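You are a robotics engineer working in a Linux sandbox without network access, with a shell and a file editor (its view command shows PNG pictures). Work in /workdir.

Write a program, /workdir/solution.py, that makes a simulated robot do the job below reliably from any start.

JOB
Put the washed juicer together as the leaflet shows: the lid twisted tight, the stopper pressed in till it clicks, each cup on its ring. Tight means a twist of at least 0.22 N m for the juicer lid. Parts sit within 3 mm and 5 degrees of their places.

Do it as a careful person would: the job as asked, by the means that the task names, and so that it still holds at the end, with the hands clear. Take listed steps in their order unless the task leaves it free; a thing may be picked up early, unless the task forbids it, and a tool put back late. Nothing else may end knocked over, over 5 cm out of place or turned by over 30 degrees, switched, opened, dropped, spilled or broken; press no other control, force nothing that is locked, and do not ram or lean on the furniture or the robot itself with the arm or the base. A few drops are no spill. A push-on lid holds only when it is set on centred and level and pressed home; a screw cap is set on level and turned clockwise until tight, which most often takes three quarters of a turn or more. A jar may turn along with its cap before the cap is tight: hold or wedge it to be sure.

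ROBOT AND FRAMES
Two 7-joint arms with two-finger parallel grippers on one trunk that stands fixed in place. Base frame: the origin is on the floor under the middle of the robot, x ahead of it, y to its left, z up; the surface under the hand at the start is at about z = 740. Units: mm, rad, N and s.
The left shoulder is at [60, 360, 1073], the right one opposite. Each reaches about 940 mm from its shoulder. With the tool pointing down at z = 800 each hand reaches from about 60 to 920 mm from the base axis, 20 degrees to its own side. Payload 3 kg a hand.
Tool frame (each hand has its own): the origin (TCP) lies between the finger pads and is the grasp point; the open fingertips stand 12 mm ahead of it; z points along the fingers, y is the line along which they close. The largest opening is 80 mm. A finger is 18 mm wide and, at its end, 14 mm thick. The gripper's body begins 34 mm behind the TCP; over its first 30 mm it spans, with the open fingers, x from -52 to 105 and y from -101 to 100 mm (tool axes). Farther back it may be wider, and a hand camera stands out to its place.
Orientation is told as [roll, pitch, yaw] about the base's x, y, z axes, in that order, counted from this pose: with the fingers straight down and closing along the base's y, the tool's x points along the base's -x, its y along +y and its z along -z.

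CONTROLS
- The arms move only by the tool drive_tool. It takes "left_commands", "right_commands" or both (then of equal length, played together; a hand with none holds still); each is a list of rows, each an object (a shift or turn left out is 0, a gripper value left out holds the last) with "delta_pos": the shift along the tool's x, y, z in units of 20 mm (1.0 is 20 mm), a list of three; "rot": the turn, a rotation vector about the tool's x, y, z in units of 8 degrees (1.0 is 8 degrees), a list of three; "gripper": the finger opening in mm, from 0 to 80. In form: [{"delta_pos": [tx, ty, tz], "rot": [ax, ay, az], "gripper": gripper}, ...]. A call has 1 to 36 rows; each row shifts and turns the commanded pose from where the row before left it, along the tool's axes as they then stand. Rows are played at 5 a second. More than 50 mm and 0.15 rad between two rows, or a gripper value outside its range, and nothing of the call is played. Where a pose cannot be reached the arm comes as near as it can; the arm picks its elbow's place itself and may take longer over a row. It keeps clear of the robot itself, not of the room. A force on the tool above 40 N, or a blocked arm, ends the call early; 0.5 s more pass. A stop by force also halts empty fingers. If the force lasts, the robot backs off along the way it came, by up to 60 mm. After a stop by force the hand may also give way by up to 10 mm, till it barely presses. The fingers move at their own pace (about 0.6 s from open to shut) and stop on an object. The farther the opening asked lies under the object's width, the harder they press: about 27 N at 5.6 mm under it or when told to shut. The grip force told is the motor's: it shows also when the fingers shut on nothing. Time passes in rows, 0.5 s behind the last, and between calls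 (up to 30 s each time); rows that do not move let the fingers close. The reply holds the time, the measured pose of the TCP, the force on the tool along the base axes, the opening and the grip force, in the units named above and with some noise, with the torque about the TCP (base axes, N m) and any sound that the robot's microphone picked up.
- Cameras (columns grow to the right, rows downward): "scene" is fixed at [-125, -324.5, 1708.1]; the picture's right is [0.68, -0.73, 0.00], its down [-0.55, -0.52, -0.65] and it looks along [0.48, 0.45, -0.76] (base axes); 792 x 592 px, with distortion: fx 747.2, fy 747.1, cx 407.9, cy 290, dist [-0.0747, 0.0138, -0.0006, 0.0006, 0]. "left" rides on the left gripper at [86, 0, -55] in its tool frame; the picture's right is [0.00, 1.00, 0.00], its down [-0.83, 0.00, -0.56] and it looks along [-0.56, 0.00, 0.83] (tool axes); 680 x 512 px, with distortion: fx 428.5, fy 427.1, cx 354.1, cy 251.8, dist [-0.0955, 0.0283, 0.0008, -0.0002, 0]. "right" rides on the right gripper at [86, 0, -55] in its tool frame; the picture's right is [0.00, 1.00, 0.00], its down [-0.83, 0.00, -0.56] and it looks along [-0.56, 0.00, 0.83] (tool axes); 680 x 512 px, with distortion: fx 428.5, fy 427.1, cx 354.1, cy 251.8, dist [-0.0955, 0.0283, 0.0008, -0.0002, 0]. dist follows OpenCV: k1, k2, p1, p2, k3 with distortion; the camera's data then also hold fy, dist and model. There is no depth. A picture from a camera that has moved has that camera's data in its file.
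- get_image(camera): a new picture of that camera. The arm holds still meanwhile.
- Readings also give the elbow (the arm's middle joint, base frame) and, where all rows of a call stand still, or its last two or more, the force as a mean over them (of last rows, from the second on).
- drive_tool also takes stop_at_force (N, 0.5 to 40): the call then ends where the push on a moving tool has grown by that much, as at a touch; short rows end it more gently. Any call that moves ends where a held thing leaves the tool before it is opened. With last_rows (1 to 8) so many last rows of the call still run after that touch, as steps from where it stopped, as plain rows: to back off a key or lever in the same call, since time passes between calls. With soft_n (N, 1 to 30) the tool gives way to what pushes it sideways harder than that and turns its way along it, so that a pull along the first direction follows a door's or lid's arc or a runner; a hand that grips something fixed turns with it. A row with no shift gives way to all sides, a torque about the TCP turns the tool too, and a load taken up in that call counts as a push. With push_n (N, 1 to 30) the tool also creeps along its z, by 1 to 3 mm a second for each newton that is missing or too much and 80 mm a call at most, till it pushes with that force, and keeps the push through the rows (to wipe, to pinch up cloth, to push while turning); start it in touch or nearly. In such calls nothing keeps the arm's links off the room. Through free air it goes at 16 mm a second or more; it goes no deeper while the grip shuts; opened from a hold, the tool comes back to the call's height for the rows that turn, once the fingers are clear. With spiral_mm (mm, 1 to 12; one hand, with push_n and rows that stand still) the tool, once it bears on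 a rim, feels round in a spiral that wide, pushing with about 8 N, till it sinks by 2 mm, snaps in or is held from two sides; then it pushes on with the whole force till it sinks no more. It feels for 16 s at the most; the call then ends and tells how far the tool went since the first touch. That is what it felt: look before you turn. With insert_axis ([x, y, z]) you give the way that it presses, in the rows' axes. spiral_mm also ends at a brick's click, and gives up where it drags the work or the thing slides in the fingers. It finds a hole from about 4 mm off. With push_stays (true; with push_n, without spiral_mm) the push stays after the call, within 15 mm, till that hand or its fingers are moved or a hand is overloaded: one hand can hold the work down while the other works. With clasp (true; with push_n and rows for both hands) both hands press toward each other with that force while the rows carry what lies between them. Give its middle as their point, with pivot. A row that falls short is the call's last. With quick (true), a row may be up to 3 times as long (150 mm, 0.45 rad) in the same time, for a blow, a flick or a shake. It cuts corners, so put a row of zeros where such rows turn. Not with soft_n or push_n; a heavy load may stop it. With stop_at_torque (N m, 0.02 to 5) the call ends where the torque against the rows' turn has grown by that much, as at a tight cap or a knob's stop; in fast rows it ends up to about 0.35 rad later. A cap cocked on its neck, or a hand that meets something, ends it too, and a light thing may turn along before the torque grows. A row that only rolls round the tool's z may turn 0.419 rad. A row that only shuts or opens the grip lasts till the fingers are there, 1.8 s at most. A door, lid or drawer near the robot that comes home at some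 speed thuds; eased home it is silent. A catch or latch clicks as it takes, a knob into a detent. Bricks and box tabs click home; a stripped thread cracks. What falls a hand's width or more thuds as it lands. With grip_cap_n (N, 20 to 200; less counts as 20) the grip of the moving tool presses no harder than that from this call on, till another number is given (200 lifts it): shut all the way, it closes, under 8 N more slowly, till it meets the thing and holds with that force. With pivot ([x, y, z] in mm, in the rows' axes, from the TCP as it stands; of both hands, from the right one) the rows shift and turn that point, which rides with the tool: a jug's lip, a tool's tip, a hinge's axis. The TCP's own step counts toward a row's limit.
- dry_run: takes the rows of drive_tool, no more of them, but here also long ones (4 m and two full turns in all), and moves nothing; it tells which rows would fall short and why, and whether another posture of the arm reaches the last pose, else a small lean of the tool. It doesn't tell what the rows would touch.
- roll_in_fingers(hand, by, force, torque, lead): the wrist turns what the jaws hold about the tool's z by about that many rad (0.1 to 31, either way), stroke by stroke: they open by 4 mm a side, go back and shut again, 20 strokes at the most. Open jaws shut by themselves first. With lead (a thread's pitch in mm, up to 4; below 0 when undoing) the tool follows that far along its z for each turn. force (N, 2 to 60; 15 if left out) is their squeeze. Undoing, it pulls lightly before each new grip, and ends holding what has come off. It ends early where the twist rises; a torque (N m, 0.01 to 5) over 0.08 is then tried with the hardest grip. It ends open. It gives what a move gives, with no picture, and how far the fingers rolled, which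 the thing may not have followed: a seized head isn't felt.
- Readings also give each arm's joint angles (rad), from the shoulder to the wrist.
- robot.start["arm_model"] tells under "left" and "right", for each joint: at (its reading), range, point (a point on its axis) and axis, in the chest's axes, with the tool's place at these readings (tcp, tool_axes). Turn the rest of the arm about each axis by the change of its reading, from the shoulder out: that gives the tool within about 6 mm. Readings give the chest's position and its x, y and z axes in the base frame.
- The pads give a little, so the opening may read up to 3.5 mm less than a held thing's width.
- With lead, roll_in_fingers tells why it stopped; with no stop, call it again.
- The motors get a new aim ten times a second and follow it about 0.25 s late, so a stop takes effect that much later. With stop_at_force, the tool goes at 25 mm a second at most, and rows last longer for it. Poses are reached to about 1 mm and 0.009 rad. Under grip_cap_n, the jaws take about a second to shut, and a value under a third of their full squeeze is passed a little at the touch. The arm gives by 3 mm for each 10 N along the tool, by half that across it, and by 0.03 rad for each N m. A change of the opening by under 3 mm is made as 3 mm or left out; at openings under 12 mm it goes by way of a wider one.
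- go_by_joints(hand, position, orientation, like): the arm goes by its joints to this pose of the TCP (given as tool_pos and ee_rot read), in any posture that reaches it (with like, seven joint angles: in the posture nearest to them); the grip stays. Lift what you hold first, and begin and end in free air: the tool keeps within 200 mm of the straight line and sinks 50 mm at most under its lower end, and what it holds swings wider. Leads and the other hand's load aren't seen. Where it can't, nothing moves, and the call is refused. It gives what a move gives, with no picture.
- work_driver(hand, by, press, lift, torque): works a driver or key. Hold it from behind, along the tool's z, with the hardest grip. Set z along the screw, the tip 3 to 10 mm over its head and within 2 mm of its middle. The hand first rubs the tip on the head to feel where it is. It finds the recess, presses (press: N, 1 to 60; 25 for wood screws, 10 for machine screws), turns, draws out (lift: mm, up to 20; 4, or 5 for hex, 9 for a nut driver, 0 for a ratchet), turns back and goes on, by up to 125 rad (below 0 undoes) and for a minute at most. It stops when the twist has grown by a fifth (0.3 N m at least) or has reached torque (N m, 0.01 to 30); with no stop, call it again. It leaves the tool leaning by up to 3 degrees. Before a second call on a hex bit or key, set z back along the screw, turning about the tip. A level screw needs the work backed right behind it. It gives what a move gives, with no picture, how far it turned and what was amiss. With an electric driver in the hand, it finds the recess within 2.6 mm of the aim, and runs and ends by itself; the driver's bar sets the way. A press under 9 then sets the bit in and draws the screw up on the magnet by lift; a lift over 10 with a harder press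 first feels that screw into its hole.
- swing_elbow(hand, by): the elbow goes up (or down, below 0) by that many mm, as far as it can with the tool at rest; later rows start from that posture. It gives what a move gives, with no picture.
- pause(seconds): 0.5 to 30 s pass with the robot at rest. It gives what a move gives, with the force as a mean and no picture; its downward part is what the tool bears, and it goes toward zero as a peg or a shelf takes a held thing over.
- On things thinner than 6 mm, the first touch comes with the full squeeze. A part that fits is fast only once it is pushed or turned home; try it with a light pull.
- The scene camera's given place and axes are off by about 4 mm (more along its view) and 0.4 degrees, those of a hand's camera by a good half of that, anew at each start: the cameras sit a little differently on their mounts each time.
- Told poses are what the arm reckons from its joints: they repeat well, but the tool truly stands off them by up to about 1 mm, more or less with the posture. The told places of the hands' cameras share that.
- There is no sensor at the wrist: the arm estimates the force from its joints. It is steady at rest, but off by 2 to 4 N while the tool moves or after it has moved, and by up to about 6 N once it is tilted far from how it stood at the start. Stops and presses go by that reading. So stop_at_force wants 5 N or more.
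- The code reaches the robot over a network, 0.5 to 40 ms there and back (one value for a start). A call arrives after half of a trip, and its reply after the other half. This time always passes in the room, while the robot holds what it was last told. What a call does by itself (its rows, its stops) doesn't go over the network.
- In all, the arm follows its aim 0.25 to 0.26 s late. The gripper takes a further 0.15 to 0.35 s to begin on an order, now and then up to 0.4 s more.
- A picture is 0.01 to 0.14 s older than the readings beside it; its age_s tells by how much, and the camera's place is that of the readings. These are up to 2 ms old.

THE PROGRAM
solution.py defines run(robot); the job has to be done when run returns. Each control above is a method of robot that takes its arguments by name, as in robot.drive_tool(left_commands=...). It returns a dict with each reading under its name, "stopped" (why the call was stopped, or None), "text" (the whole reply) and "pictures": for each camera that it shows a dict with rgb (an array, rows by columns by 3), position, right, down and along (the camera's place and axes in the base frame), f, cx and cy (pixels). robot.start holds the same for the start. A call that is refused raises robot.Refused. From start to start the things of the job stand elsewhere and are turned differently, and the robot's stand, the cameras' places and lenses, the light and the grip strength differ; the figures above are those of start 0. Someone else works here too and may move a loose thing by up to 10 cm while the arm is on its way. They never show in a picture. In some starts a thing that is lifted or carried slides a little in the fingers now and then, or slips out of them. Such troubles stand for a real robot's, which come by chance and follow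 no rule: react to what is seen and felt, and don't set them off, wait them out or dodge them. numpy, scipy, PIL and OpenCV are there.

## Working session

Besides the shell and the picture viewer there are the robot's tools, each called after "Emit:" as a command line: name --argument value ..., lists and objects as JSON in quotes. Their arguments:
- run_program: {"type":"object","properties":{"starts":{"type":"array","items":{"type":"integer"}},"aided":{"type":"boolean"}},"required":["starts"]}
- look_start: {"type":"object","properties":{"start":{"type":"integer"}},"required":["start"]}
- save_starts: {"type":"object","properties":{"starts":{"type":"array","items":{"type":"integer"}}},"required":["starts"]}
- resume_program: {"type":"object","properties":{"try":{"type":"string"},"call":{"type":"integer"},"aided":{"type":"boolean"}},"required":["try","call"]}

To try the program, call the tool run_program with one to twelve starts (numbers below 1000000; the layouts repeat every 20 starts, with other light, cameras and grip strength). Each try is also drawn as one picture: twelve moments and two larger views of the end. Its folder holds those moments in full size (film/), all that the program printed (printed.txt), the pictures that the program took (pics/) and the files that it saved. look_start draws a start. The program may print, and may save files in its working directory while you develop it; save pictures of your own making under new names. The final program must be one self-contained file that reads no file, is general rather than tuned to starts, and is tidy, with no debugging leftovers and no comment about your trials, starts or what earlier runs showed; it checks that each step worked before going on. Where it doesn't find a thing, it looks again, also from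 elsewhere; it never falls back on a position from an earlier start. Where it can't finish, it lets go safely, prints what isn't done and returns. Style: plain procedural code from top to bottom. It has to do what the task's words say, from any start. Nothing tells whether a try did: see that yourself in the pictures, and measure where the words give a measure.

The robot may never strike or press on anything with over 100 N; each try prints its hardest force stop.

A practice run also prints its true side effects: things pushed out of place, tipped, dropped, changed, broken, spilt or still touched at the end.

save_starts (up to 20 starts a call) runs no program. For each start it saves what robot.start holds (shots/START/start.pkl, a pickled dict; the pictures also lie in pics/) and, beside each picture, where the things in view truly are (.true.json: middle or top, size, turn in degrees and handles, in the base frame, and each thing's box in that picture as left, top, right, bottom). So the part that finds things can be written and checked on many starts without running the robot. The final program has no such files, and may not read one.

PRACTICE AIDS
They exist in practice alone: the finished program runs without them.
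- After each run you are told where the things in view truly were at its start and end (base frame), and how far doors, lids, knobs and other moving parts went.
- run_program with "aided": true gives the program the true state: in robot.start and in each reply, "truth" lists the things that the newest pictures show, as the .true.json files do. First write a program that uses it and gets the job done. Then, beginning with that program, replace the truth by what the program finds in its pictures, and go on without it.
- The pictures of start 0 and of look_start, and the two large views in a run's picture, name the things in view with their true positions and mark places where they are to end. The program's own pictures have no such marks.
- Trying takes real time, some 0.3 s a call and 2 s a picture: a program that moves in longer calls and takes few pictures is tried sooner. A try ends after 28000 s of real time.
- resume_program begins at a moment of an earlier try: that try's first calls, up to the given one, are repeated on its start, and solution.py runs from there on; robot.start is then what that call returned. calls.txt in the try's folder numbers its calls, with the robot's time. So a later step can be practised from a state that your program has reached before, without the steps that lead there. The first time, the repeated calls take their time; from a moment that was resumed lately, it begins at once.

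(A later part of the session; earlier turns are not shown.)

```bash
cd /workdir && cat src/e_*.py
```

```text
# ---------------------------------------------------------------- arms

SIDE = {'left': 1, 'right': -1}
OTHER = {'left': 'right', 'right': 'left'}
PARKED = {hand: np.array([480, 360 * SIDE[hand], 1260, 0, 0, 0.0]) for hand in HANDS}
JOINT_LOW = np.array([-2.7, -1.6, -1.0, 0.2, -2.7, 0.12, -3.5])
JOINT_HIGH = np.array([1.2, 1.6, 1.0, 3.02, 2.7, 3.0, 1.93])


def posture(hand, poses):
    """For poses of a hand, with the elbow up: joint angles, wrist, elbow, the arm's stretch and the forearm's axis."""
    side, axes = SIDE[hand], tool_axes(poses.reshape(-1, 6)).reshape(*poses.shape[:-1], 3, 3)
    shoulder, z = np.array([60, 360 * side, 1073.0]), axes[..., 2]
    upper, fore = np.hypot(316, 82.5), np.hypot(384, 82.5)

    def angle(a, b, about):
        return np.arctan2((np.cross(a, b) * about).sum(-1), (a * b).sum(-1))

    def swung(by):
        return np.sin(by)[..., None] * out + np.cos(by)[..., None] * UP

    flange = poses[..., :3] - 207 * z
    along = unit((flange - shoulder) * [1, 1, 0]) - 0.5 * UP
    for _ in range(8):
        offset = unit(along - (along * z).sum(-1, keepdims=True) * z)
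        wrist = flange - 88 * offset
        stretch, out = np.linalg.norm(wrist - shoulder, axis=-1), unit((wrist - shoulder) * [1, 1, 0])
        dip = np.arccos((wrist - shoulder)[..., 2] / stretch)
        rise = dip - np.arccos(np.clip((upper ** 2 + stretch ** 2 - fore ** 2) / (2 * upper * stretch), -1, 1))
        fall = dip + np.arccos(np.clip((fore ** 2 + stretch ** 2 - upper ** 2) / (2 * fore * stretch), -1, 1))
        fall += np.arctan2(82.5, 384)
        along = swung(fall)
    lean = rise - np.arctan2(82.5, 316)
    joints = np.stack([-side * np.arctan2(out[..., 1], out[..., 0]), lean, 0 * lean, fall - lean,
                       -side * angle(np.cross(UP, out), unit(np.cross(along, z)), along),
                       np.arccos(np.clip((along * z).sum(-1), -1, 1)),
                       wrap(np.pi / 4 - side * angle(offset, -axes[..., 0], z)) - np.pi / 4], -1)
    return joints, wrist, shoulder + upper * swung(rise), stretch, along


def strain(hand, poses):
    """A cost for poses that are near the end of the arm's range; infinite beyond it."""
    joints, _, _, stretch, _ = posture(hand, poses)
    room = np.minimum(joints - JOINT_LOW, JOINT_HIGH - joints).min(-1)
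    cost = 0.03 * np.maximum(stretch - 640, 0) ** 2 + 600 * np.maximum(0.35 - room, 0) ** 2
    return np.where((room > 0) & (stretch < 712), cost, np.inf)


def unwound(hand, poses):
    """The same poses with the yaw counted within the range of the wrist."""
    poses = np.array(poses, float)
    middle = np.arctan2(poses[..., 1] - 360 * SIDE[hand], poses[..., 0] - 60) - SIDE[hand] * np.pi / 4
    poses[..., 5] = middle + wrap(poses[..., 5] - middle)
    return poses


def moved(pose, offset):
    return pose + np.append(offset, [0, 0, 0])


def pose_from(hand, tools):
    angles = Rotation.from_matrix(tools[..., :3, :3] @ TOOL_DOWN).as_euler('xyz')
    return unwound(hand, np.concatenate([tools[..., :3, 3], angles], -1))


def act(control, **arguments):
    reply = getattr(state['robot'], control)(**arguments)
    if 'left_tool_pos' in reply:
        state['readings'] = reply
        state['snapped'] |= 'heard: snap' in reply['text']
    return reply


def reading(hand, name):
    return state['readings'][hand + '_' + name]


def pose_of(hand):
    return unwound(hand, [*reading(hand, 'tool_pos'), *reading(hand, 'ee_rot')])


def between(a, b, step, turn):
    count = int(max(np.linalg.norm((b - a)[:3]) / step, np.linalg.norm((b - a)[3:]) / turn)) + 1
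    return np.linspace(a, b, count + 1)


def rows_through(hand, poses, step=40.0, turn=0.13):
    """Rows that lead from where the hand is through the poses, with a halt at each corner."""
    rows, last = [], pose_of(hand)
    for pose in poses:
        way = between(last, pose, step, turn)
        axes = tool_axes(way)
        rows += [{}] if rows else []
        for i in range(len(way) - 1):
            rows.append({'delta_pos': ((way[i + 1] - way[i])[:3] @ axes[i] / 20).tolist(),
                         'rot': (Rotation.from_matrix(axes[i].T @ axes[i + 1]).as_rotvec() / (8 * DEG)).tolist()})
        last = pose
    return rows


def move(hand, *poses, step=40.0, turn=0.13, **options):
    """Moves through the poses in straight lines; gives the last reply."""
    rows = rows_through(hand, poses, step, turn)
    for first in range(0, len(rows), 36):
        reply = act('drive_tool', **{hand + '_commands': rows[first:first + 36]}, **options)
        if reply['stopped'] or 'out of reach' in reply['text']:
            break
    return reply


def feel(hand, pose, step=5.0, force=6.0):
    """Moves slowly toward a pose till something is touched; gives the way that is left. As the force
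    reading is noisy, a stop counts as a touch only if a second push gets no farther."""
    left = np.inf
    for _ in range(5):
        stopped = move(hand, pose, step=step, stop_at_force=force)['stopped']
        before, left = left, np.linalg.norm((pose - pose_of(hand))[:3])
        if not stopped or left < 4.5 or before - left < 1.5:
            break
    check_hold(hand)
    return left


def nudge(hand, up):
    """Raises the aim of the hand, or lowers it; against something that gives a steady push."""
    return act('drive_tool', **{hand + '_commands': rows_through(hand, [moved(pose_of(hand), up * UP)], 15) + [{}]})


def check_hold(hand):
    """Makes sure that the load of a hand is still in it. A weak grip is read again after a while."""
    def empty():
        return reading(hand, 'grip_width') < 1.2 or reading(hand, 'finger_force') < 1.5

    if hand in held and empty() and act('pause', seconds=1.5) and empty():
        name, inside = held.pop(hand)
        state['lost'][name] = (tool_frame(pose_of(hand)) @ inside)[:3, 3]
        raise Trouble('the %s is not in the %s hand' % (name, hand))


def set_grip(hand, opening):
    if abs(reading(hand, 'grip_width') - opening) > 1:
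        act('drive_tool', **{hand + '_commands': [{'gripper': float(opening)}]})


def look(hand):
    picture = act('get_image', camera=hand)['pictures'][hand]
    return make_view(picture, hand, tool_frame(pose_of(hand)), reading(hand, 'grip_width'))


# ---------------------------------------------------------------- keeping clear

def hand_balls(opening):
    """Balls that enclose the hand, as rows of x, y, z and radius in the tool frame."""
    parts = [(x, side * (opening / 2 + y), z, r) for side in (1, -1) for out, z, y, r in
             ((6.5, 9, 7, 3), (3, 5, 7, 7), (3, -2, 7, 7), (3, -9, 8, 8), (3, -17, 11, 10), (3, -26, 14, 12)) for x in (-out, out)]
    parts += [(x, y, -46, 12) for x in (-10, 10) for y in np.linspace(-91, 91, 13)]
    parts += [(0, y, -78, 33) for y in np.linspace(-73, 73, 5)]
    parts += [(-38, 0, -60, 20), (86, -5, -66, 19), (86, 5, -66, 19), (55, 0, -82, 14), (0, -60, -127, 36),
              (0, 0, -135, 50), (0, 0, -175, 54), (0, 0, -207, 64)]
    return np.array(parts, float)


def balls(hand, poses, opening, load=None):
    """Centres and radii of balls that enclose the hand, its load, a (name, place in the tool), and the
    forearm, which reaches the wrist by a plate on its inner side."""
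    parts, axes = hand_balls(opening), tool_axes(poses)
    if load:
        skin = SHAPES[load[0]]['skin']
        parts = np.vstack([parts, [(*point, 2) for point in carry(load[1], skin[::len(skin) // 90 + 1])]])
    _, wrist, elbow, _, along = posture(hand, poses)
    inward = SIDE[hand] * unit(np.cross(axes[..., 2], along))
    arm = [wrist + share * (elbow - wrist) for share in np.linspace(0, 1, 6)]
    arm += [wrist - back * along + out * inward for back, out in ((0, 85), (70, 85), (140, 75), (210, 50))]
    centres = poses[:, None, :3] + np.einsum('pij,bj->pbi', axes, parts[:, :3])
    return np.concatenate([centres, np.stack(arm, 1)], 1), np.append(parts[:, 3], [64] * 6 + [48, 42, 42, 48])


def clearance(hand, poses, opening, things, other, load=None):
    """For each pose: the room to the table, the other arm and each thing, and how far the hand
    sticks out of the area in which the things were found, beyond which there may be walls."""
    centres, radii = balls(hand, poses, opening, load)
    theirs, their_radii = balls(OTHER[hand], other[None], 80)
    mine, large = radii > 15, their_radii > 15
    apart = np.linalg.norm(centres[:, mine, None] - theirs[0, large], axis=-1) - radii[mine, None] - their_radii[large]
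    room = [(centres[..., 2] - radii).min(1) - TABLE, apart.min((1, 2)) - 10]
    for name, place in things:
        points = local(place, centres)
        gaps = np.linalg.norm(points - SHAPES[name]['middle'], axis=-1) - SHAPES[name]['reach']
        near = gaps < radii + 30
        gaps[near] = gap(name, points[near])
        room.append((gaps - radii).min(1))
    left, right, back = state['area']
    beyond = np.maximum.reduce([centres[..., 1] - left, right - centres[..., 1], centres[..., 0] - back]) + radii
    return np.stack(room, 1), np.maximum(beyond.max(1), 0)


def smooth(hand, poses):
    """Whether the arm can follow each row of poses without a leap of its joints."""
    leaps = abs(np.diff(posture(hand, poses)[0], axis=-2)).max((-1, -2))
    return np.isfinite(strain(hand, poses[..., 1:, :])).all(-1) & (leaps < 0.6)


def routes(hand, goal):
    """Clear ways to a pose, each up or down, across, and up or down, the best first. A hand that leans
    may straighten on the way. Those that come near the other arm or stick out of the work area are
    left till last."""
    start = pose_of(hand)
    around = (reading(hand, 'grip_width'), scene(), pose_of(OTHER[hand]), held.get(hand))
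    ends, stuck_out = clearance(hand, np.array([start, goal]), *around)
    hubs = [(start + goal)[:2] / 2, [480, 200 * SIDE[hand]], [0.5 * min(start[0], goal[0]) + 180, (start + goal)[1] / 2]]
    choices, doubtful = [], []
    for z in [start[2], goal[2], *np.arange(min(start[2], goal[2], 980) + 20, 1200, 30)]:
        for lean in (1, 0) if abs(np.append(start[3:5], goal[3:5])).max() > 20 * DEG else [1]:
            a, b = [np.array([*pose[:2], z, *pose[3:5] * lean, pose[5]]) for pose in (start, goal)]
            bends = [[a, np.append(hub, a[2:]), np.append(hub, last[2:]), last]
                     for hub in hubs for last in (b, moved(b, max(goal[2] - z, 0) * UP))]
            for way in [[a, b]] + bends:
                length = sum(np.linalg.norm((q - p)[:3]) for p, q in zip([start, *way], [*way, goal]))
                choices.append((length + 0.2 * abs(z - 1020) + 40 * len(way) - 100 * lean, way))
    for _, way in sorted(choices, key=lambda choice: choice[0]):
        legs = [between(start, way[0], 15, 0.12), np.vstack([between(p, q, 15, 0.12) for p, q in zip(way, way[1:])]),
                between(way[-1], goal, 15, 0.12)]
        poses = np.vstack(legs)
        if not smooth(hand, poses[np.isfinite(strain(hand, poses)).argmax():]):
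            continue
        room, beyond = clearance(hand, poses, *around)
        first, last = [np.minimum(end, 2) - 1.5 + np.minimum(25 * abs(leg - pose)[:, 3:].max(1, keepdims=True), 11)
                       for end, leg, pose in zip(ends, legs[::2], (start, goal))]
        across = np.tile(np.append(110, np.full(room.shape[1] - 1, 12)), (len(legs[1]), 1))
        short = (np.vstack([first, across, last]) - room).max(0)
        doubt = max(short[1], beyond.max() - stuck_out.max() - 8)
        corners = [*way, goal]
        if np.delete(short, 1).max() <= 0:
            if doubt <= 0:
                yield corners
            elif doubt < 60:
                doubtful.append((doubt, corners))
    yield from [corners for _, corners in sorted(doubtful, key=lambda entry: entry[0])]


def in_reach(hand, poses):
    rows = [row for row in rows_through(hand, poses, 150, 0.5) if row]
    return 'fall short' not in state['robot'].dry_run(**{hand + '_commands': rows[:36]})['text']


def untwist(hand):
    """As an arm moves, its first and third joints wind up against each other and its elbow leans out,
    to where there may be a wall. This turns them back, if the hand is in free air."""
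    pose, before = pose_of(hand), np.inf
    room = clearance(hand, pose[None], reading(hand, 'grip_width'), scene(), pose_of(OTHER[hand]), held.get(hand))[0]
    for _ in range(4 if room.min() > 20 else 0):
        joints = np.array(reading(hand, 'joint angles'))
        winding = joints[2] - 0.58 * posture(hand, pose)[0][0] - 0.1
        if not 0.25 < abs(winding) < before - 0.05:
            return
        before, joints[:3] = abs(winding), joints[:3] + np.clip(winding, -0.6, 0.6) * np.array([1, 0, -1])
        try:
            act('go_by_joints', hand=hand, position=pose[:3].tolist(), orientation=wrap(pose[3:]).tolist(), like=joints.tolist())
        except state['robot'].Refused:
            return
        check_hold(hand)


def travel(hand, goal):
    """Takes a hand to a pose by a clear way, in short stages."""
    way = next((way for _, way in zip(range(12), routes(hand, unwound(hand, goal))) if in_reach(hand, way)), None)
    if way is None:
        raise Trouble('no clear way for the %s hand' % hand)
    for corner in way:
        if abs((corner - pose_of(hand)) * [1, 1, 1, 100, 100, 100]).max() > 2.5:
            for stage in between(pose_of(hand), corner, 230, 2.4)[1:]:
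                stopped = move(hand, stage)['stopped']
                check_hold(hand)
                if stopped or np.linalg.norm((pose_of(hand) - stage)[:3]) > 12:
                    raise Trouble('the %s hand was stopped on its way' % hand)
                untwist(hand)


def park(hand):
    if abs(pose_of(hand) - PARKED[hand]).max() > 5:
        travel(hand, PARKED[hand])
```

```bash
cd /workdir && cat src/f_*.py src/g_*.py
```

```text
# ---------------------------------------------------------------- choosing hands and grips

def grip(*waists, pitch=0, play=13.0, shut=0.0):
    """How a part is held. A waist is (z, width, back, out): the fingers shut at the height z, where the
    part is so wide, on its axis or on a wall that is so far out, and the TCP stays back from that spot.
    The first waist and the pitch serve to seat the part, the others to pick it up when it has fallen;
    one that is as wide as the part is high stands for a hold by its two ends. The fingers are told to
    shut to the opening given, and let go by opening by the play."""
    return dict(waists=waists, pitch=pitch, play=play, shut=shut)


GRIPS = {
    'bowl': grip((40, 3, 0, 48.25)),
    'seal': grip((8, 33.5, 10, 0), play=5.5, shut=32.5),
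    'cage': grip((51.5, 4, 9, 43.4), (3.5, 4, 9, 43.4)),
    'strainer': grip((59.5, 3, 9, 37.8), (3, 49, 8, 0)),
    'auger': grip((66, 22, 6, 0), (68, 22, 7, 0), (39, 55, 0, 0)),
    'lid': grip((81, 49, 0, 0), play=18.0),
    'gate': grip((26.3, 27, 9, 0), (21, 27, 5, 0), (21, 10, 7, 0), (10, 27, 5, 0), (16, 32, 5, 0), pitch=-15),
    'stopper': grip((16.8, 22, 8.5, 0), (18.5, 22, 8.5, 0), (2.5, 11.6, 9, 0), pitch=-15, play=16.0),
    'hopper': grip((41.5, 3, 9, 42.9), (6, 58, 8, 0)),
    'pusher': grip((76, 28, 6, 0), (24, 38, 0, 0)),
    'pulp cup': grip((63, 59, 0, 0), (15, 55, 0, 0), pitch=55, play=17.0),
    'juice cup': grip((63, 59, 0, 0), (15, 55, 0, 0), pitch=55, play=17.0),
}
WIDER = 21.0
NOT_STANDING = 700.0
ROOMY, TIGHT = 'roomy', 'tight'
GRAZE = -2.5

# In the order of the leaflet: the part on which it sits, its x and z there, the height over its seat
# at which it is clear of everything, and the one at which it is about to enter a narrow fit.
SEATS = {
    'bowl': ('motor', 0, 95, 60, 14),
    'seal': ('motor', 0, 95.3, 65, 36),
    'cage': ('bowl', 0, 4, 75, 52),
    'strainer': ('bowl', 0, 4, 85, 22),
    'auger': ('motor', 0, 108, 85, 30),
    'lid': ('bowl', 0, 40, 75, 17),
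    'gate': ('bowl', 82.2, 13, 50, 22),
    'stopper': ('bowl', -88.5, 18, 45, 17),
    'hopper': ('lid', 0, 83, 45, 17),
    'pusher': ('lid', 0, 52.5, 100, 50),
    'pulp cup': ('motor', 100, 6.3, 30, 4),
    'juice cup': ('motor', -100, 6.3, 30, 4),
}


def seat(name):
    base, x, z = SEATS[name][:3]
    return (where[base] if base in state['built'] else seat(base)) @ frame([x, 0, z])


def foot_of(name, place):
    return carry(place, SHAPES[name]['skin'])[:, 2].min()


def raised(name, place):
    """Whether a part at a place is on the juicer."""
    return foot_of(name, place) > TABLE + (4 if 'cup' in name else 9)


def scene_at(name):
    """The other things as they will stand when it is the turn of this part."""
    earlier = list(SEATS)[:list(SEATS).index(name)]
    return [(other, seat(other) if other in earlier and other not in state['built'] else place) for other, place in scene(name)]


def way_for(purpose, name, pose):
    """The poses by which a hand comes to 'take' a part, to 'leave' it on the table or to 'seat' it.
    Cups slide in from the side, under the outlets."""
    if purpose == 'take':
        return [moved(pose, -75 * tool_axes(pose)[:, 2]), pose]
    high, low = [moved(pose, lift * UP) for lift in (SEATS[name][3:] if purpose == 'seat' else (45, 12))]
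    if purpose == 'seat' and 'cup' in name:
        return [moved(high, 55 * heading(pose[5])), moved(low, 55 * heading(pose[5])), low, pose]
    return [high, low, pose]


def rate(purpose, hand, name, poses, opening, things, least=1.5):
    """A cost for each pose: for strain, for lack of room, and for reaching across."""
    ways = np.array([[moved(way[0], 40 * UP), *way] for way in [way_for(purpose, name, pose) for pose in poses]])
    ways = np.concatenate([ways, (ways[:, 1:] + ways[:, :-1]) / 2], 1)
    room, beyond = clearance(hand, ways.reshape(-1, 6), min(opening, 80), things, PARKED[OTHER[hand]])
    room, beyond = room.reshape(*ways.shape[:2], -1).min(1), beyond.reshape(ways.shape[:2]).max(1)
    weights = [0.3, 1] + [0.2 if other == name else 1 for other, _ in things]
    costs = strain(hand, ways).max(1) + np.maximum(16 - room, 0) ** 2 @ weights + 4 * beyond + 0.3 * beyond ** 2
    costs += 4 * wrap(poses[:, 5]) ** 2 + 0.002 * np.maximum(-SIDE[hand] * poses[:, 1], 0) ** 2
    costs += 1500 * ~smooth(hand, np.linspace(ways[:, 1], moved(ways[:, 1], 160 * UP) * [1, 1, 1, 0, 0, 1], 12, axis=1))
    return np.where((room[:, 2:].min(1) > least) & (room[:, :2].min(1) > 0.5), costs, np.inf)


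def lowest(tools, opening):
    """How far down the hand reaches from each of its places."""
    parts = hand_balls(opening)
    return (tools[:, 2, :3] @ parts[:, :3].T - parts[:, 3]).min(1) + tools[:, 2, 3]


def holds(name, place, waist, spare):
    """The ways to hold a part by a waist with the hand above it, as rows of (pitch, side, shift, turn), and
    the tool's places in the part's own frame. Spare holds serve only to move a part on the table; the
    tight ones among them may be off its middle."""
    (z, width, back, out), tilt = waist, tilt_of(place)
    pitches = [GRIPS[name]['pitch']] if not spare else range(-170, 171, 5) if tilt > FALLEN else range(-40, 31, 10)
    turns, endwise = range(0, 360, 180 if name == 'gate' and not spare else 15), width == SHAPES[name]['height']
    ways = np.array(list(product([0] if endwise else pitches, (1, -1) if out or endwise else [0],
                                 (-6, 0, 6) if spare == TIGHT else [0], turns)))
    level = wrap(np.arctan2(place[2, 1], place[2, 0]), 15 * DEG) * (FALLEN < tilt < np.pi - FALLEN)
    tools = np.tile(np.eye(4), (len(ways), 1, 1))
    tools[:, :3, :3] = Rotation.from_euler('xyz', ways[:, [1, 0, 3]] * [90 * endwise, 1, 1] * DEG + [0, 0, level]).as_matrix() @ TOOL_DOWN
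    tools[:, :3, 3] = z * UP + ways[:, 2:3] * tools[:, :3, 0] + out * ways[:, 1:2] * tools[:, :3, 1] - back * tools[:, :3, 2]
    _, slope, lean = (place @ tools)[:, 2, :3].T
    fitting = (-lean > np.cos(62 * DEG)) & (abs(slope) < np.sin((17 if spare else 25) * DEG))
    ways, tools, lean = ways[fitting], tools[fitting], lean[fitting]
    if tilt > FALLEN:
        too_low = max(foot_of(name, place), TABLE) + 2 - lowest(place @ tools, width + WIDER)
        tools[:, :3, 3] += (np.maximum(too_low, 0) / lean)[:, None] * tools[:, :3, 2]
    return ways, tools


def spare_costs(ways, tools, width):
    """Costs of spare holds: it is best if the part can be set down standing without the hand meeting the table."""
    room, pitch = lowest(tools, width), abs(ways[:, 0])
    standing = 0.3 * np.maximum(16 - room, 0) ** 2 + 8 * np.maximum(pitch - 55, 0)
    return np.where((room > 1.5) & (pitch <= 80), standing, NOT_STANDING + 6 * pitch)


def pad_costs(name, tools, width):
    """Costs of holds on a fallen part: the pads must shut on the waist alone, and each cover enough of it."""
    parts = hand_balls(width + 2)
    pads = np.array([[(x, side * max(width / 2 - 1.5, 0), z) for x in range(-8, 9, 2) for z in range(-9, 12, 2)] for side in (1, -1)])
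    covered = (gap(name, np.array([carry(tool, pads) for tool in tools])) < 0).sum(2).min(1)
    free = (gap(name, np.array([carry(tool, parts[:, :3]) for tool in tools])) - parts[:, 3]).min(1) > -1.5
    return np.where(free & (covered > 5), 600 / (covered + 1), np.inf)


def options(purpose, name, place, things, spare=None, limit=np.inf):
    """The cost and the best pose for each way to hold a part at a place, by (hand, waist, pitch, side,
    shift, turn). Holds that cost more than the limit in themselves are left out."""
    period, x, fallen, found = SHAPES[name]['period'], SEATS[name][1], tilt_of(place) > FALLEN, {}
    for waist in GRIPS[name]['waists'][:None if spare and fallen else 1]:
        ways, tools = holds(name, place, waist, spare)
        own = 200 * wrap(ways[:, 3] * DEG, np.pi / 2) ** 2 * (name == 'gate') + 5 * abs(ways[:, 2])
        if spare and len(ways):
            own += spare_costs(ways, tools, waist[1]) + (pad_costs(name, tools, waist[1]) if fallen else 0)
        ways, tools, own = ways[own < limit], tools[own < limit], own[own < limit]
        for hand in HANDS if len(ways) else ():
            poses = pose_from(hand, place @ tools)
            opening = waist[1] + (WIDER if purpose == 'take' else GRIPS[name]['play'])
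            least = GRAZE if spare == TIGHT else -1 if raised(name, place) else 1.5
            costs = own + rate(purpose, hand, name, poses, opening, things + [(name, place)], least)
            if spare:
                costs += 100 * poses[:, 4] ** 2 + 1500 * poses[:, 3] ** 2
            if purpose == 'seat':
                best_yaw = yaw_of(place) + ((0 if x * GRIPS[name]['pitch'] > 0 else np.pi) if x else np.pi / 2)
                costs += 60 * wrap(poses[:, 5] - best_yaw, 2 * np.pi if x else np.pi) ** 2
            for (*way, turn), cost, pose in zip(ways.tolist(), costs, poses):
                key = (hand, waist, *way, turn % round(period / DEG) if period else 0)
                cost += 150 * state['failed'].count((name, key))
                if cost < found.get(key, (np.inf,))[0]:
                    found[key] = (cost, pose)
    return found


def cheapest(takes, seats=None):
    """The cheapest hold to take a part that, if seats are given, also serves to seat it; or None."""
    costs = {key: takes[key][0] + (seats[key][0] if seats else 0) for key in takes if seats is None or key in seats}
    return min(costs, key=costs.get) if costs else None


def spare_take(name, place, things, spare=ROOMY, limit=np.inf):
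    """The cost, hold and pose of the easiest way to take a part from among the things."""
    takes = options('take', name, place, things, spare, limit)
    key = cheapest(takes)
    return (takes[key][0], key, takes[key][1]) if key else (np.inf, None, None)


def free_spots(name):
    """Places on the table, among the places where the things were found, the roomiest first."""
    hull, chosen = state['table'], []
    (x0, y0), (x1, y1) = hull.min(0), hull.max(0)
    spots = np.array([(x, y, TABLE) for x in np.arange(x0, x1, 20) for y in np.arange(y0, y1, 20)
                      if cv2.pointPolygonTest(hull, (float(x), float(y)), False) > 0])
    room = [gap(other, local(place, spots + 3 * UP)) for other, place in scene(name)]
    room = np.min(room + [np.linalg.norm(spots - spot, axis=1) - 20 for spot in state['blocked']], 0) - SHAPES[name]['radius']
    for k in np.argsort(0.03 * np.linalg.norm(spots[:, :2] - [480, 0], axis=1) - np.minimum(room, 70)):
        if room[k] > 20 and all(np.linalg.norm(spots[k] - spot) > 50 for spot in chosen):
            chosen.append(spots[k])
    return chosen[:40]


def plans_to_leave(hand, stance, rest):
    """Plans to let the load of a hand go in a stance, from which it comes to rest on the table, each as
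    (cost, place, pose). From there it has to be able to go on: to its seat, or to be stood up."""
    name, inside = held[hand]
    standing, plans = tilt_of(rest) < FALLEN, []
    later = scene_at(name) if standing else scene()
    seats = options('seat', name, seat(name), later) if standing else None
    for spot in free_spots(name):
        turned = np.array([upright(spot, yaw) for yaw in np.arange(0, 360, 15) * DEG])
        poses = pose_from(hand, turned @ stance @ np.linalg.inv(inside))
        costs = rate('leave', hand, name, poses, reading(hand, 'grip_width') + GRIPS[name]['play'], scene(), 0.5)
        for k in np.argsort(costs)[:np.isfinite(costs).sum():24 if standing and not SHAPES[name]['period'] else 3]:
            if standing:
                takes = options('take', name, turned[k], later)
                key = cheapest(takes, seats)
                then = takes[key][0] + seats[key][0] if key else np.inf
            else:
                then = min(spare_take(name, turned[k] @ rest, later, limit=NOT_STANDING)[0], 2 * NOT_STANDING)
            plans += [(costs[k] + then, turned[k] @ stance, poses[k])] if then < np.inf else []
        if sum(plan[0] < NOT_STANDING for plan in plans) > 9 or len(plans) > 100:
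            break
    return plans


def plan_to_leave(hand):
    """A place on the table for the load of a hand, and the pose to leave it there: standing if that can
    be done, else as it was found, or lying, or tipped so far that it will come to lie."""
    name, inside = held[hand]
    pitch, endwise = np.arctan2(inside[0, 2], -inside[2, 2]), abs(inside[1, 2]) > 0.7
    plans = plans_to_leave(hand, np.eye(4), np.eye(4)) if abs(pitch) < 83 * DEG and not endwise else []
    if not plans:
        stances = [(state['found'], state['found'])]
        for tilt in () if endwise else {max(map(abs, rest)) for rest in SHAPES[name]['rests']} - {180}:
            ideal = pitch - np.sign(pitch) * tilt * DEG
            leans = {np.clip(ideal, low * DEG, high * DEG) for low, high in ((-15, 35), (-25, 50), (-45, 65))}
            stances += [[tool_axes([0, 0, 0, 0, angle, 0]) @ inside[:3, :3] for angle in (lean, ideal)]
                        for lean in leans if abs(lean - ideal) < 40 * DEG]
        plans = [plan for turns in stances for plan in plans_to_leave(hand, *[laid_down(name, turn) for turn in turns])]
    if not plans:
        raise Trouble('no room on the table for the ' + name)
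    return min(plans, key=lambda plan: plan[0])[1:]


def plan_to_shove(name):
    """The hand, and the poses at the two ends of a push that brings a part out into the open; or None."""
    skin, foot, plans = carry(where[name], SHAPES[name]['skin']), max(foot_of(name, where[name]), TABLE), []
    middle, others = carry(where[name], SHAPES[name]['middle']), scene(name)
    turns = np.array([[0, 0, 0, *turn] for turn in product(range(-26, 27, 13), (-25, 0, 25, 50), range(0, 360, 20))]) * DEG
    tools = np.array([tool_frame(turn) for turn in turns])
    for way in map(heading, np.arange(0, 360, 20) * DEG):
        room = [min(gap(other, local(place, skin + far * way + 2 * UP)).min() for other, place in others) for far in range(0, 61, 15)]
        turns[:, :2] = (middle - (((middle - skin) @ way).max() + 19) * way - 12 * tools[:, :3, 2])[:, :2]
        turns[:, 2] = foot + 2 - lowest(tools, 8)
        for hand in HANDS if room[2] > min(room[0], 10) else ():
            first = unwound(hand, turns)
            costs = rate('take', hand, name, first, 8, scene(), GRAZE)
            for stage in (2, 4):
                first, costs, goal = first[costs < np.inf], costs[costs < np.inf], frame(15 * stage * way) @ where[name]
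                inside = cv2.pointPolygonTest(state['table'], (middle + 15 * stage * way)[:2].tolist(), True)
                if not len(costs) or min(room[:stage + 1]) < min(room[0], 0) or inside < -20:
                    break
                last = moved(first, (15 * stage + 6) * way)
                costs = np.maximum(costs, rate('take', hand, name, last, 8, others, GRAZE))
                k = costs.argmin()
                plans += [(costs[k] - 4 * min(room[stage], 60), goal, hand, first[k], last[k])] * int(costs[k] < np.inf)
    plans = sorted(plans, key=lambda plan: plan[0])[:12]
    costs = [plan[0] + min(spare_take(name, plan[1], others)[0], 2 * NOT_STANDING) for plan in plans]
    return plans[np.argmin(costs)][2:] if plans else None


# ---------------------------------------------------------------- looking round

# Where the left hand looks from, as x, y, pitch and yaw in degrees; the right hand mirrors it.
STATIONS = [(560, 330, 0, 70), (640, 340, 0, 0), (640, 340, 22, 0), (450, 340, 28, 0),
            (450, 120, 28, 0), (640, 120, 22, 0), (640, 120, 0, 0), (560, 260, 0, -90)]
LOOK_HEIGHT = 1085
LOW, HIGH = np.array([230, -480]), np.array([1000, 740])
SURE, SEEN = 0.42, 0.25


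def look_from(hand, pose):
    park(OTHER[hand])
    set_grip(hand, 80)
    travel(hand, pose)
    return look(hand)


def sweep():
    """Pictures of the whole table."""
    views = []
    for hand in HANDS:
        poses = np.array([[x, SIDE[hand] * y, LOOK_HEIGHT, 0, pitch * DEG, SIDE[hand] * yaw * DEG] for x, y, pitch, yaw in STATIONS])
        room = clearance(hand, poses, 80, scene(), PARKED[OTHER[hand]])[0].min(1)
        views += [look_from(hand, pose) for pose in poses[room > 20]]
    return views


def views_of(point, heights, number=3):
    """Pictures of a point from several sides, each from the least of the heights over it that is safe."""
    stations = {hand: [] for hand in HANDS}
    for hand in HANDS:
        for yaw in np.arange(-135, 136, 45) * DEG:
            poses = unwound(hand, [[*point + high * UP - ahead * (high + 40) * heading(yaw), 0, pitch * DEG, yaw]
                                   for pitch, ahead in ((-10, 0.6), (0, 0.4), (22, 0.08)) for high in heights])
            room, beyond = clearance(hand, poses, 80, scene(), PARKED[OTHER[hand]])
            costs = strain(hand, poses) + 0.3 * (poses[:, 2] - point[2]) + 10 * yaw ** 2 - 0.05 * SIDE[hand] * point[1]
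            costs = np.where((room.min(1) > 25) & (beyond == 0), np.minimum(costs, 900), 999)
            stations[hand].append((costs.min(), yaw, poses[costs.argmin()]))
        stations[hand] = sorted(stations[hand], key=lambda station: station[0])[:number]
    hand = min(HANDS, key=lambda hand: sum(station[0] for station in stations[hand]))
    return [look_from(hand, pose) for cost, _, pose in sorted(stations[hand], key=lambda station: station[1]) if cost < 900]


def better(*findings):
    """The best of some findings, each a (quality, place)."""
    return max(findings, key=lambda finding: finding[0])


def best_fit(views, name, place, spreads, pivot=None):
    """Fits a thing within each spread in turn; a later, wider one has to fit clearly better.
    Gives how well the views bear the thing out, and its place."""
    best = (-1.0, place)
    for spread in spreads:
        result = fit(views, [(name, place)], surroundings(name), spread, pivot)
        if merit(result) > best[0] + 0.1:
            best = (merit(result), result['motion'] @ place)
    return best


def surroundings(*without):
    """All things but the named ones, with those in the hands."""
    loads = [(name, tool_frame(pose_of(hand)) @ inside) for hand, (name, inside) in held.items() if name not in without]
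    return scene(*without) + loads


def on_seat(name, ideal, views):
    """Looks for a part on its seat, where it may be cocked."""
    turn = 2.0 * bool(SHAPES[name]['period'])
    spreads = [freedom([1.2, 1.2, 0.7], [0.5, 0.5, turn]), freedom([4, 4, 5], [5, 5, 2 * turn])]
    return best_fit(views, name, ideal, spreads, carry(ideal, SHAPES[name]['middle']))


def anyhow(views, name, low, high, spots=()):
    """Looks for a part that stands or lies on the table between two corners."""
    low = np.maximum(low, [state['table'][:, 0].min() - 80, LOW[1]])
    high = np.maximum(high, low + 100)
    return better(search(views, name, low, high), search_fallen(views, name, [*spots, *odd_spots(views, name, low, high)]))


def right_way_up(views, place):
    """The gate differs from itself upside down only by the taper at its foot, which shows as a double edge."""
    turned = place @ shifted(np.array([0, 0, 0, 0, np.pi, 0]), SHAPES['gate']['middle'])
    findings = [best_fit(views, 'gate', way, [leeway('gate', way, 1.5, 2)], carry(way, SHAPES['gate']['middle'])) for way in (place, turned)]
    return max(findings, key=lambda finding: finding[0] - 0.02 * finding[1][2, 2])


def look_closer(name, quality, place):
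    """Looks from close by at a part that seems to have fallen over, or that has been seen only dimly."""
    if quality == 0 or quality > SURE and tilt_of(place) < FALLEN and name != 'gate':
        return quality, place
    where[name] = place
    spot = np.append(carry(place, SHAPES[name]['middle'])[:2], TABLE)
    views = views_of(spot, SHAPES[name]['reach'] + np.array([60, 90, 120, 170, 230]))
    del where[name]
    if views:
        quality, place = better(search(views, name, spot[:2] - 25, spot[:2] + 25), search_fallen(views, name, [spot]))
    return right_way_up(views, place) if views and name == 'gate' and quality > SEEN else (quality, place)


def find(name):
    """Looks for a lost part: on its seat if it was lost there, on the table close by, then all over."""
    near, goal, views, best = state['lost'][name], seat(name), [], (0.0, None)
    if near[2] > TABLE + 4 and np.linalg.norm((near - goal[:3, 3])[:2]) < 80:
        seen = views_of(goal[:3, 3], (130, 180, 230))
        best = better(best, on_seat(name, goal, seen), on_seat(name, frame(12 * UP) @ goal, seen))
    if best[0] < SURE:
        below = np.append(near[:2], TABLE)
        views = views_of(below, (200, 270, 345))
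        best = better(best, look_closer(name, *anyhow(views, name, near[:2] - 170, near[:2] + 170, [below])))
    if best[0] < SURE:
        best = better(best, look_closer(name, *anyhow(views + sweep(), name, LOW, HIGH)))
    if best[0] < SEEN:
        raise Trouble('the %s is not to be seen' % name)
    where[name] = best[1]
    del state['lost'][name]


def lose(name):
    state['lost'][name] = carry(where.pop(name), SHAPES[name]['middle'] * [1, 1, 0])


def note_area():
    """Notes how far the things reach to the left, to the right and to the back: so far there is no wall."""
    skin = np.vstack([carry(place, SHAPES[name]['skin']) for name, place in scene()])
    state['area'] = (max(skin[:, 1].max() + 25, 470), min(skin[:, 1].min() - 25, -470), skin[:, 0].max() + 25)
    state['table'] = cv2.convexHull(np.array([place[:2, 3] for _, place in scene()], np.float32))[:, 0]


def survey():
    """Finds all things, and from them the true places of the cameras and the room there is to work in."""
    views, doubtful = sweep(), []
    for name in list(SHAPES)[:-2]:
        quality, place = search(views, name, LOW, HIGH, 3.0 if name in ('motor', 'leaflet') else 1.5)
        if name == 'motor':
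            if quality < SEEN:
                raise Trouble('the motor is not to be seen')
            ways_round = [place, place @ upright([0, 0, 0], np.pi)]
            results = [fit(views, [(name, place)], [], on_table(name)) for place in ways_round]
            k = np.argmax([merit(result) for result in results])
            where[name] = results[k]['motion'] @ ways_round[k]
            calibrate(views, [name])
        elif quality > SEEN or name in SEATS:
            where[name] = place
        if name in SEATS and quality < SURE:
            doubtful.append(name)
    for _ in range(2):
        calibrate(views, [name for name in where if name != 'leaflet' and name not in doubtful])
    for name in doubtful:
        lose(name)
    note_area()
    for name in doubtful:
        find(name)
    note_area()


def see_load(hand, view):
    """Measures how a part sits in the fingers; if it has slid, till the result stays the same."""
    name = held[hand][0]
    turn, axes = bool(SHAPES[name]['period']), upright([0, 0, 0], pose_of(hand)[5])[:3, :3]
    along = 2.5 if GRIPS[name]['waists'][0][3] and not turn else 1.2
    spreads = [freedom([along, 0.8, 0.8], [0.7, 0.7, 3 * turn], axes), freedom([4, 1.5, 6], [4, 8, 8 * turn], axes)]
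    for _ in range(4):
        old = view['tool'] @ held[hand][1]
        quality, place = best_fit([view], name, old, spreads, view['tool'][:3, 3])
        if quality > SEEN:
            held[hand] = (name, np.linalg.inv(view['tool']) @ place)
        if quality > SEEN and np.linalg.norm((place - old)[:3, 3]) < 3.5:
            return


def see_seat(name, view):
    """Measures where the seat of a part is."""
    base = SEATS[name][0]
    old, turn = where[base], 2.0 if base == 'bowl' else 0.2 if base == 'motor' else 0
    quality, place = best_fit([view], base, old, [freedom([1, 1, 0.5], [0, 0, turn]), freedom([4, 4, 0.5], [0, 0, 2 * turn])])
    if quality > SEEN:
        where[base] = upright([*place[:2, 3], old[2, 3]], yaw_of(place))
    return seat(name)
```

```bash
cd /workdir && cat src/h_*.py
```

```text
# ---------------------------------------------------------------- taking and putting

# How far, and in which direction from the hand's heading, a part that catches is tried off its seat.
RETRIES = [(0, 0), (0, 0), (1.2, 180), (1.2, 0), (2.4, 180), (2.4, 0), (1.2, 90), (1.2, 270), (3.6, 180), (3.6, 0),
           (2.2, 70), (2.2, 250)]


def settle(hand, pose):
    """Makes a short move to a pose, and a second one if the arm has stuck short of it."""
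    for _ in range(2):
        if np.linalg.norm((pose - pose_of(hand))[:3]) > 0.35 or abs(pose - pose_of(hand))[3:].max() > 0.008:
            move(hand, pose, step=15)
    check_hold(hand)


def centre_on(hand, name, pose, close=False):
    """Looks at a part that is to be taken, and moves the pose for that with it. From close by, the
    fingers may hide too much of it."""
    old = where[name]
    spreads = [leeway(name, old, 2.0, 2.0), leeway(name, old, 5.0, 8.0)]
    quality, place = best_fit([look(hand)], name, old, spreads, carry(old, SHAPES[name]['middle']))
    if close and quality < 0.33 and tilt_of(old) > FALLEN:
        return pose
    if quality < SEEN or np.linalg.norm(carry(place - old, SHAPES[name]['middle'])) > 10:
        lose(name)
        raise Trouble('the %s is not where it was' % name)
    if tilt_of(old) < 2 * DEG:
        place[2, 3] = old[2, 3]
    where[name] = place
    return pose_from(hand, place @ np.linalg.inv(old) @ tool_frame(pose))


def reach_for(name, hand, pose, width):
    """Brings the open fingers round a part; gives the pose in which they are to shut."""
    park(OTHER[hand])
    set_grip(hand, min(width + WIDER, 80))
    travel(hand, way_for('take', name, pose)[0])
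    pose = centre_on(hand, name, pose)
    move(hand, moved(pose, -45 * tool_axes(pose)[:, 2]), step=15, stop_at_force=10)
    if feel(hand, pose) > 4.5:
        raise Trouble('something is in the way to the ' + name)
    return centre_on(hand, name, pose, close=True)


def take(name, key, pose):
    """Takes a part by a hold, and lifts it clear."""
    (hand, (_, width, _, on_wall)), hold = key[:2], GRIPS[name]
    state['failed'].append((name, key))
    pose = reach_for(name, hand, pose, width)
    settle(hand, pose)
    act('drive_tool', **{hand + '_commands': [{'gripper': width + 6}, {'gripper': hold['shut']}, {}]})
    found = reading(hand, 'grip_width')
    if not on_wall and not hold['shut'] and all(abs(found + 1 - waist[1]) > max(2.8, 0.09 * waist[1]) for waist in hold['waists']):
        set_grip(hand, min(width + WIDER, 80))
        lose(name)
        raise Trouble('the %s is not as wide as it should be' % name)
    place = where.pop(name)
    if name == 'gate' and tilt_of(place) < FALLEN:
        place = place @ upright([0, 0, 0], wrap(pose[5] + (found < 16) * np.pi / 2 - yaw_of(place), np.pi))
    held[hand], state['found'] = (name, np.linalg.inv(tool_frame(pose_of(hand))) @ place), place[:3, :3]
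    check_hold(hand)
    state['failed'].pop()
    move(hand, *way_for('seat', name, pose)[-2::-1] if raised(name, place) else [moved(pose, 30 * UP)], step=12)
    check_hold(hand)


def aim(hand, place, pose):
    """The pose, near the given one, in which the hand holds its load upright at a place."""
    name, inside = held[hand]
    yaw, period = yaw_of(tool_frame(pose) @ inside), SHAPES[name]['period']
    yaw += wrap(yaw_of(place) - yaw, period) if period else 0
    return pose_from(hand, upright(place[:3, 3], yaw) @ np.linalg.inv(inside))


def back_off(hand, way):
    """Goes back along a way."""
    offset = (pose_of(hand) - way[-1]) * [1, 1, 0, 1, 1, 1]
    move(hand, *[pose + offset for pose in way[-3::-1]], step=15, stop_at_force=12)


def let_go(hand, way):
    """Opens the fingers and backs off along the way by which the load came."""
    name, inside = held.pop(hand)
    where[name] = tool_frame(pose_of(hand)) @ inside
    set_grip(hand, min(reading(hand, 'grip_width') + GRIPS[name]['play'], 80))
    back_off(hand, way)


def set_aside(hand, fallen=False):
    """Puts the load of a hand down on the table. One that had fallen over is looked at from all sides."""
    name = held[hand][0]
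    place, pose = plan_to_leave(hand)
    standing = tilt_of(place) < FALLEN
    state['blocked'].append(place[:3, 3])
    travel(hand, way_for('leave', name, pose)[0])
    if standing:
        see_load(hand, look(hand))
        pose = aim(hand, place, pose)
    way = way_for('leave', name, pose)
    settle(hand, way[0])
    move(hand, way[1], step=15, stop_at_force=10)
    if feel(hand, moved(pose, -8 * UP), step=2.5) > 14:
        raise Trouble('something is in the way on the table')
    state['blocked'].pop()
    let_go(hand, way)
    if standing and not fallen:
        where[name] = upright([*where[name][:2, 3], TABLE], yaw_of(where[name]))
        centre_on(hand, name, pose)
    else:
        lose(name)
        find(name)


def shove(name, hand, first, last):
    """Pushes a part along the table with the fingertips."""
    park(OTHER[hand])
    set_grip(hand, 8)
    travel(hand, way_for('take', name, first)[0])
    if feel(hand, first) < 4.5:
        move(hand, last, step=5, stop_at_force=12)
    move(hand, way_for('take', name, pose_of(hand))[0], step=15)
    lose(name)
    find(name)


def move_on_table(name):
    """Moves a part to a better place. If there is no room to take it, moves a part that is in the way,
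    or tries a tight hold, or pushes it."""
    _, key, pose = spare_take(name, where[name], scene(name))
    if not key:
        for other, place in sorted(scene(name, *state['built']), key=lambda thing: np.linalg.norm((thing[1] - where[name])[:2, 3]))[:3]:
            if other in SEATS and spare_take(name, where[name], scene(name, other))[1] and spare_take(other, place, scene(other))[1]:
                return move_on_table(other)
        _, key, pose = spare_take(name, where[name], scene(name), TIGHT)
    missed = sum(failure[0] == name for failure in state['failed'])
    push = plan_to_shove(name) if not key or missed % 3 == 2 else None
    if push:
        state['failed'].append((name, None))
        return shove(name, *push)
    if not key:
        raise Trouble('no hand can get at the ' + name)
    fallen = tilt_of(where[name]) > FALLEN
    take(name, key, pose)
    set_aside(key[0], fallen)


def fetch(name):
    """Takes a part so that it can go on its seat, after moving it on the table if it is hard to get at.
    Gives the hand and its pose for the seat."""
    for tries in range(4):
        takes, seats = options('take', name, where[name], scene(name)), options('seat', name, seat(name), scene(name))
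        key = cheapest(takes, seats)
        if key and (tries or takes[key][0] < 180 or takes[key][0] < spare_take(name, where[name], scene(name))[0] + 180):
            take(name, key, takes[key][1])
            return key[0], seats[key][1]
        move_on_table(name)
    raise Trouble('no hand can bring the %s to its seat' % name)


def line_up(hand, name, pose):
    """Sees the load and its seat in one picture; gives the pose that brings them together."""
    view = look(hand)
    see_load(hand, view)
    return aim(hand, see_seat(name, view), pose)


def height_of_load(hand):
    name, inside = held[hand]
    return (tool_frame(pose_of(hand)) @ inside)[2, 3] - seat(name)[2, 3]


def turn_in_auger(hand):
    """Turns the auger under a light push till it drops on to the hexagon of the shaft."""
    for _ in range(24):
        if height_of_load(hand) < 8:
            return
        act('drive_tool', **{hand + '_commands': [{'rot': [0, 0, 1 / 6]}] * 3}, push_n=5)
        check_hold(hand)


def lower(hand, name, way):
    """Lets the load down on to its seat; where it catches, lifts it and tries a little to one side.
    Gives the way by which it went."""
    settle(hand, way[0])
    for step in way[1:-1]:
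        if feel(hand, step) > 4.5:
            raise Trouble('something is in the way of the ' + name)
    pose = way[-1]
    for far, angle in RETRIES:
        way = way_for('seat', name, line_up(hand, name, pose))
        aside = far * heading(pose[5] + angle * DEG)
        pose = moved(way[-1], aside)
        settle(hand, moved(way[-2], aside))
        for lift in np.arange(way[-2][2] - pose[2] - 8, 0, -16):
            if feel(hand, moved(pose, lift * UP), step=2.5) > 2:
                break
        else:
            feel(hand, moved(pose, -3 * UP), step=2.5)
        if name == 'auger' and 8 < height_of_load(hand) < 17:
            turn_in_auger(hand)
            pose = np.append(pose[:3], pose_of(hand)[3:])
            feel(hand, moved(pose, -3 * UP), step=2.5)
        if height_of_load(hand) < (6.5 if name == 'lid' or 'cup' in name else 3):
            return way_for('seat', name, pose)
        move(hand, moved(pose_of(hand), (way[-2] - pose_of(hand))[2] * UP), step=10)
        check_hold(hand)
    raise Trouble('the %s does not go on to its seat' % name)


def twist(hand, last_yaw):
    """Turns the lid that a hand grips clockwise, at most to a yaw; tells whether it is tight then.
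    The torque reading is noisy, so it has to stay well over what is asked."""
    torques = []
    for _ in range(80):
        left = pose_of(hand)[5] - last_yaw
        if left < 6 * DEG:
            return False
        if len(torques) > 9 or not torques:
            rows = [{'rot': [0, 0, 0.42]}] * min(int(left / (3.4 * DEG)), 16)
            torques = [0.0] if act('drive_tool', **{hand + '_commands': rows}, push_n=5, stop_at_torque=0.4)['stopped'] else []
        else:
            act('drive_tool', **{hand + '_commands': [{'rot': [0, 0, 0.1]}, {}, {}]})
            torques.append(reading(hand, 'wrist_torque')[2])
            if torques[-1] > 0.75 or np.mean(torques[-2:]) > 0.6 or sum(torques[-6:]) > 6 * 0.48:
                return True
    return False


def stroke_of(hand):
    """A cost, and the poses at the two ends of the longest turn that a hand can give the lid."""
    z, width = GRIPS['lid']['waists'][0][:2]
    poses = unwound(hand, [[*where['lid'][:3, 3] + z * UP, 0, 0, yaw] for yaw in np.arange(0, 360, 10) * DEG])
    poses = poses[np.argsort(poses[:, 5])]
    room, beyond = clearance(hand, poses, width + WIDER, scene('lid'), PARKED[OTHER[hand]])
    costs = np.where((room.min(1) > 12) & (beyond == 0), strain(hand, poses), np.inf)
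    free = np.nonzero(costs < costs.min() + 5)[0]
    stroke = poses[max(np.split(free, np.nonzero(np.diff(free) > 1)[0] + 1), key=len)]
    if len(stroke) < 3:
        return np.inf, None, None
    return costs.min() + 5 * max(22 - len(stroke), 0), stroke[-1], stroke[0]


def tighten_lid():
    """Screws the lid down, stroke by stroke. The bowl turns along to the side of its notch; once the
    lid is tight, both are turned back to the middle."""
    hand, width = min(HANDS, key=lambda hand: stroke_of(hand)[0]), GRIPS['lid']['waists'][0][1]
    cost, first, last = stroke_of(hand)
    if cost == np.inf:
        raise Trouble('no room to turn the lid')
    pose, tight = reach_for('lid', hand, first, width), False
    for _ in range(8):
        settle(hand, pose)
        set_grip(hand, 0)
        tight = twist(hand, last[5])
        end = pose_of(hand)
        move(hand, end + [0, 0, 0, 0, 0, (4.5 if tight else 1) * DEG], turn=0.03)
        set_grip(hand, width + WIDER)
        if tight:
            break
        pose[:3] = end[:3]
        move(hand, pose, turn=0.4)
    move(hand, moved(pose_of(hand), 75 * UP), step=15, stop_at_force=12)
    where['lid'][2, 3] = seat('lid')[2, 3]
    if not tight:
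        raise Trouble('the lid does not get tight')
    check_seated(hand, 'lid')


def resting(name):
    """Where a part comes to rest on its seat: the lid is higher till it is screwed down."""
    return frame(4 * UP * (name == 'lid' and name not in state['built'])) @ seat(name)


def sits(name):
    """Whether a part is on its seat. The seal only has to be on its shaft, as it is pressed down later."""
    place, ideal, period = where[name], resting(name), SHAPES[name]['period']
    off = np.linalg.norm((place - ideal)[:3, 3] * ([0.6, 0.6, 0.07] if name == 'seal' else 1))
    turn = wrap(yaw_of(place) - yaw_of(ideal), period) if period else 0
    if off > (2.3 if 'cup' in name else 3) or max(tilt_of(place), abs(turn)) > (25 if name == 'seal' else 5) * DEG:
        return False
    where[name] = upright([*place[:2, 3], ideal[2, 3]], yaw_of(place))
    return True


def check_seated(hand, name):
    """Looks at a part that has been let go, and notes where it sits."""
    view = look(hand)
    see_seat(name, view)
    quality, where[name] = on_seat(name, resting(name), [view])
    if quality < SEEN:
        lose(name)
    if quality < SEEN or not sits(name):
        raise Trouble('the %s does not sit right' % name)


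def touch_top(hand, name, pose):
    """Comes down with the fingertips on to a part that is on its seat; gives how high its top is felt."""
    axes = tool_axes(pose)
    edge = 12 * axes[:, 2] - 9 * np.sign(round(axes[2, 0], 1)) * axes[:, 0]
    pose = np.append(where[name][:3, 3] + SHAPES[name]['height'] * UP - edge, pose[3:])
    travel(hand, moved(pose, 25 * UP))
    settle(hand, moved(pose, 12 * UP))
    feel(hand, moved(pose, -4 * UP), step=2.5)
    return (pose_of(hand) - pose)[2]


def press_seal():
    """Pushes the seal down its shaft, which stands between the fingers."""
    where['seal'] = seat('seal')
    seats = options('seat', 'seal', where['seal'], scene('seal'))
    if not seats:
        raise Trouble('no hand can get at the seal')
    key = min(seats, key=lambda key: seats[key][0] + np.linalg.norm((pose_of(key[0]) - seats[key][1])[:3]))
    hand = key[0]
    park(OTHER[hand])
    set_grip(hand, 21)
    touch_top(hand, 'seal', seats[key][1])
    nudge(hand, -3)
    high = pose_of(hand)[2] - 12 - where['seal'][2, 3] - SHAPES['seal']['height']
    nudge(hand, 60)
    if high > 3:
        raise Trouble('the seal does not go down')


def press_stopper():
    """Presses the stopper till it snaps in, while the other hand holds the far side of the bowl down."""
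    presser = 'left' if where['stopper'][1, 3] > where['gate'][1, 3] else 'right'
    holder = OTHER[presser]
    park(holder)
    for hand, name in ((presser, 'stopper'), (holder, 'gate')):
        inward = (where['bowl'] - where[name])[:2, 3]
        pose = unwound(hand, [*where[name][:3, 3], 0, -15 * DEG, np.arctan2(inward[1], inward[0])])
        set_grip(hand, 0)
        if abs(touch_top(hand, name, pose)) > 4:
            raise Trouble('the top of the %s is not felt where it should be' % name)
    nudge(holder, -1)
    depth = 0
    while not state['snapped'] and depth < 16 and reading(presser, 'ft_force')[2] < 34:
        nudge(presser, -1.5)
        depth += 1.5
    nudge(presser, depth + 25)
    nudge(holder, 25)
    if not state['snapped']:
        raise Trouble('the stopper does not click')


def put_on(name):
    state['snapped'] = False
    if not sits(name):
        hand, pose = fetch(name)
        travel(hand, way_for('seat', name, pose)[0])
        way = way_for('seat', name, line_up(hand, name, pose))
        try:
            way = lower(hand, name, way)
        except Trouble:
            back_off(hand, way)
            raise
        let_go(hand, way)
        check_seated(hand, name)
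    state['built'].append(name)


def make_room(name):
    """Moves a part out from where the juicer, as it grows, would shut it in."""
    then = spare_take(name, where[name], scene_at(name))[0]
    if then > 200 and spare_take(name, where[name], scene(name))[0] <= then - 200:
        move_on_table(name)


def empty_hands():
    for hand in HANDS:
        if pose_of(hand)[2] < 1100:
            move(hand, moved(pose_of(hand), 60 * UP), step=15, stop_at_force=12)
            check_hold(hand)
    for hand in list(held):
        set_aside(hand)


def recover():
    """Gets the hands up and empty, and finds what has gone missing."""
    empty_hands()
    for name in list(state['lost']):
        find(name)


def persist(step, *arguments):
    """Does a step, and after a mishap does it again; tells whether it worked."""
    for attempt in range(8):
        try:
            if attempt:
                recover()
            step(*arguments)
            return True
        except (Trouble, state['robot'].Refused) as trouble:
            print('Trouble:', trouble)
    return False


def run(robot):
    state.update(robot=robot, readings=robot.start, area=(470, -470, 900), built=['motor'], failed=[], blocked=[], lost={}, snapped=False)
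    after = {'seal': press_seal, 'lid': tighten_lid, 'stopper': press_stopper}
    steps = [(survey,)] + [(make_room, name) for name in SEATS]
    for name in SEATS:
        steps += [(put_on, name)] + ([(after[name],)] if name in after else [])
    done = all(persist(*step) for step in steps)
    state['lost'].clear()
    if held:
        persist(empty_hands)
    for hand in HANDS:
        persist(park, hand)
    print('The juicer is put together.' if done else 'Not done: ' + ', '.join(name for name in SEATS if name not in state['built']))
```

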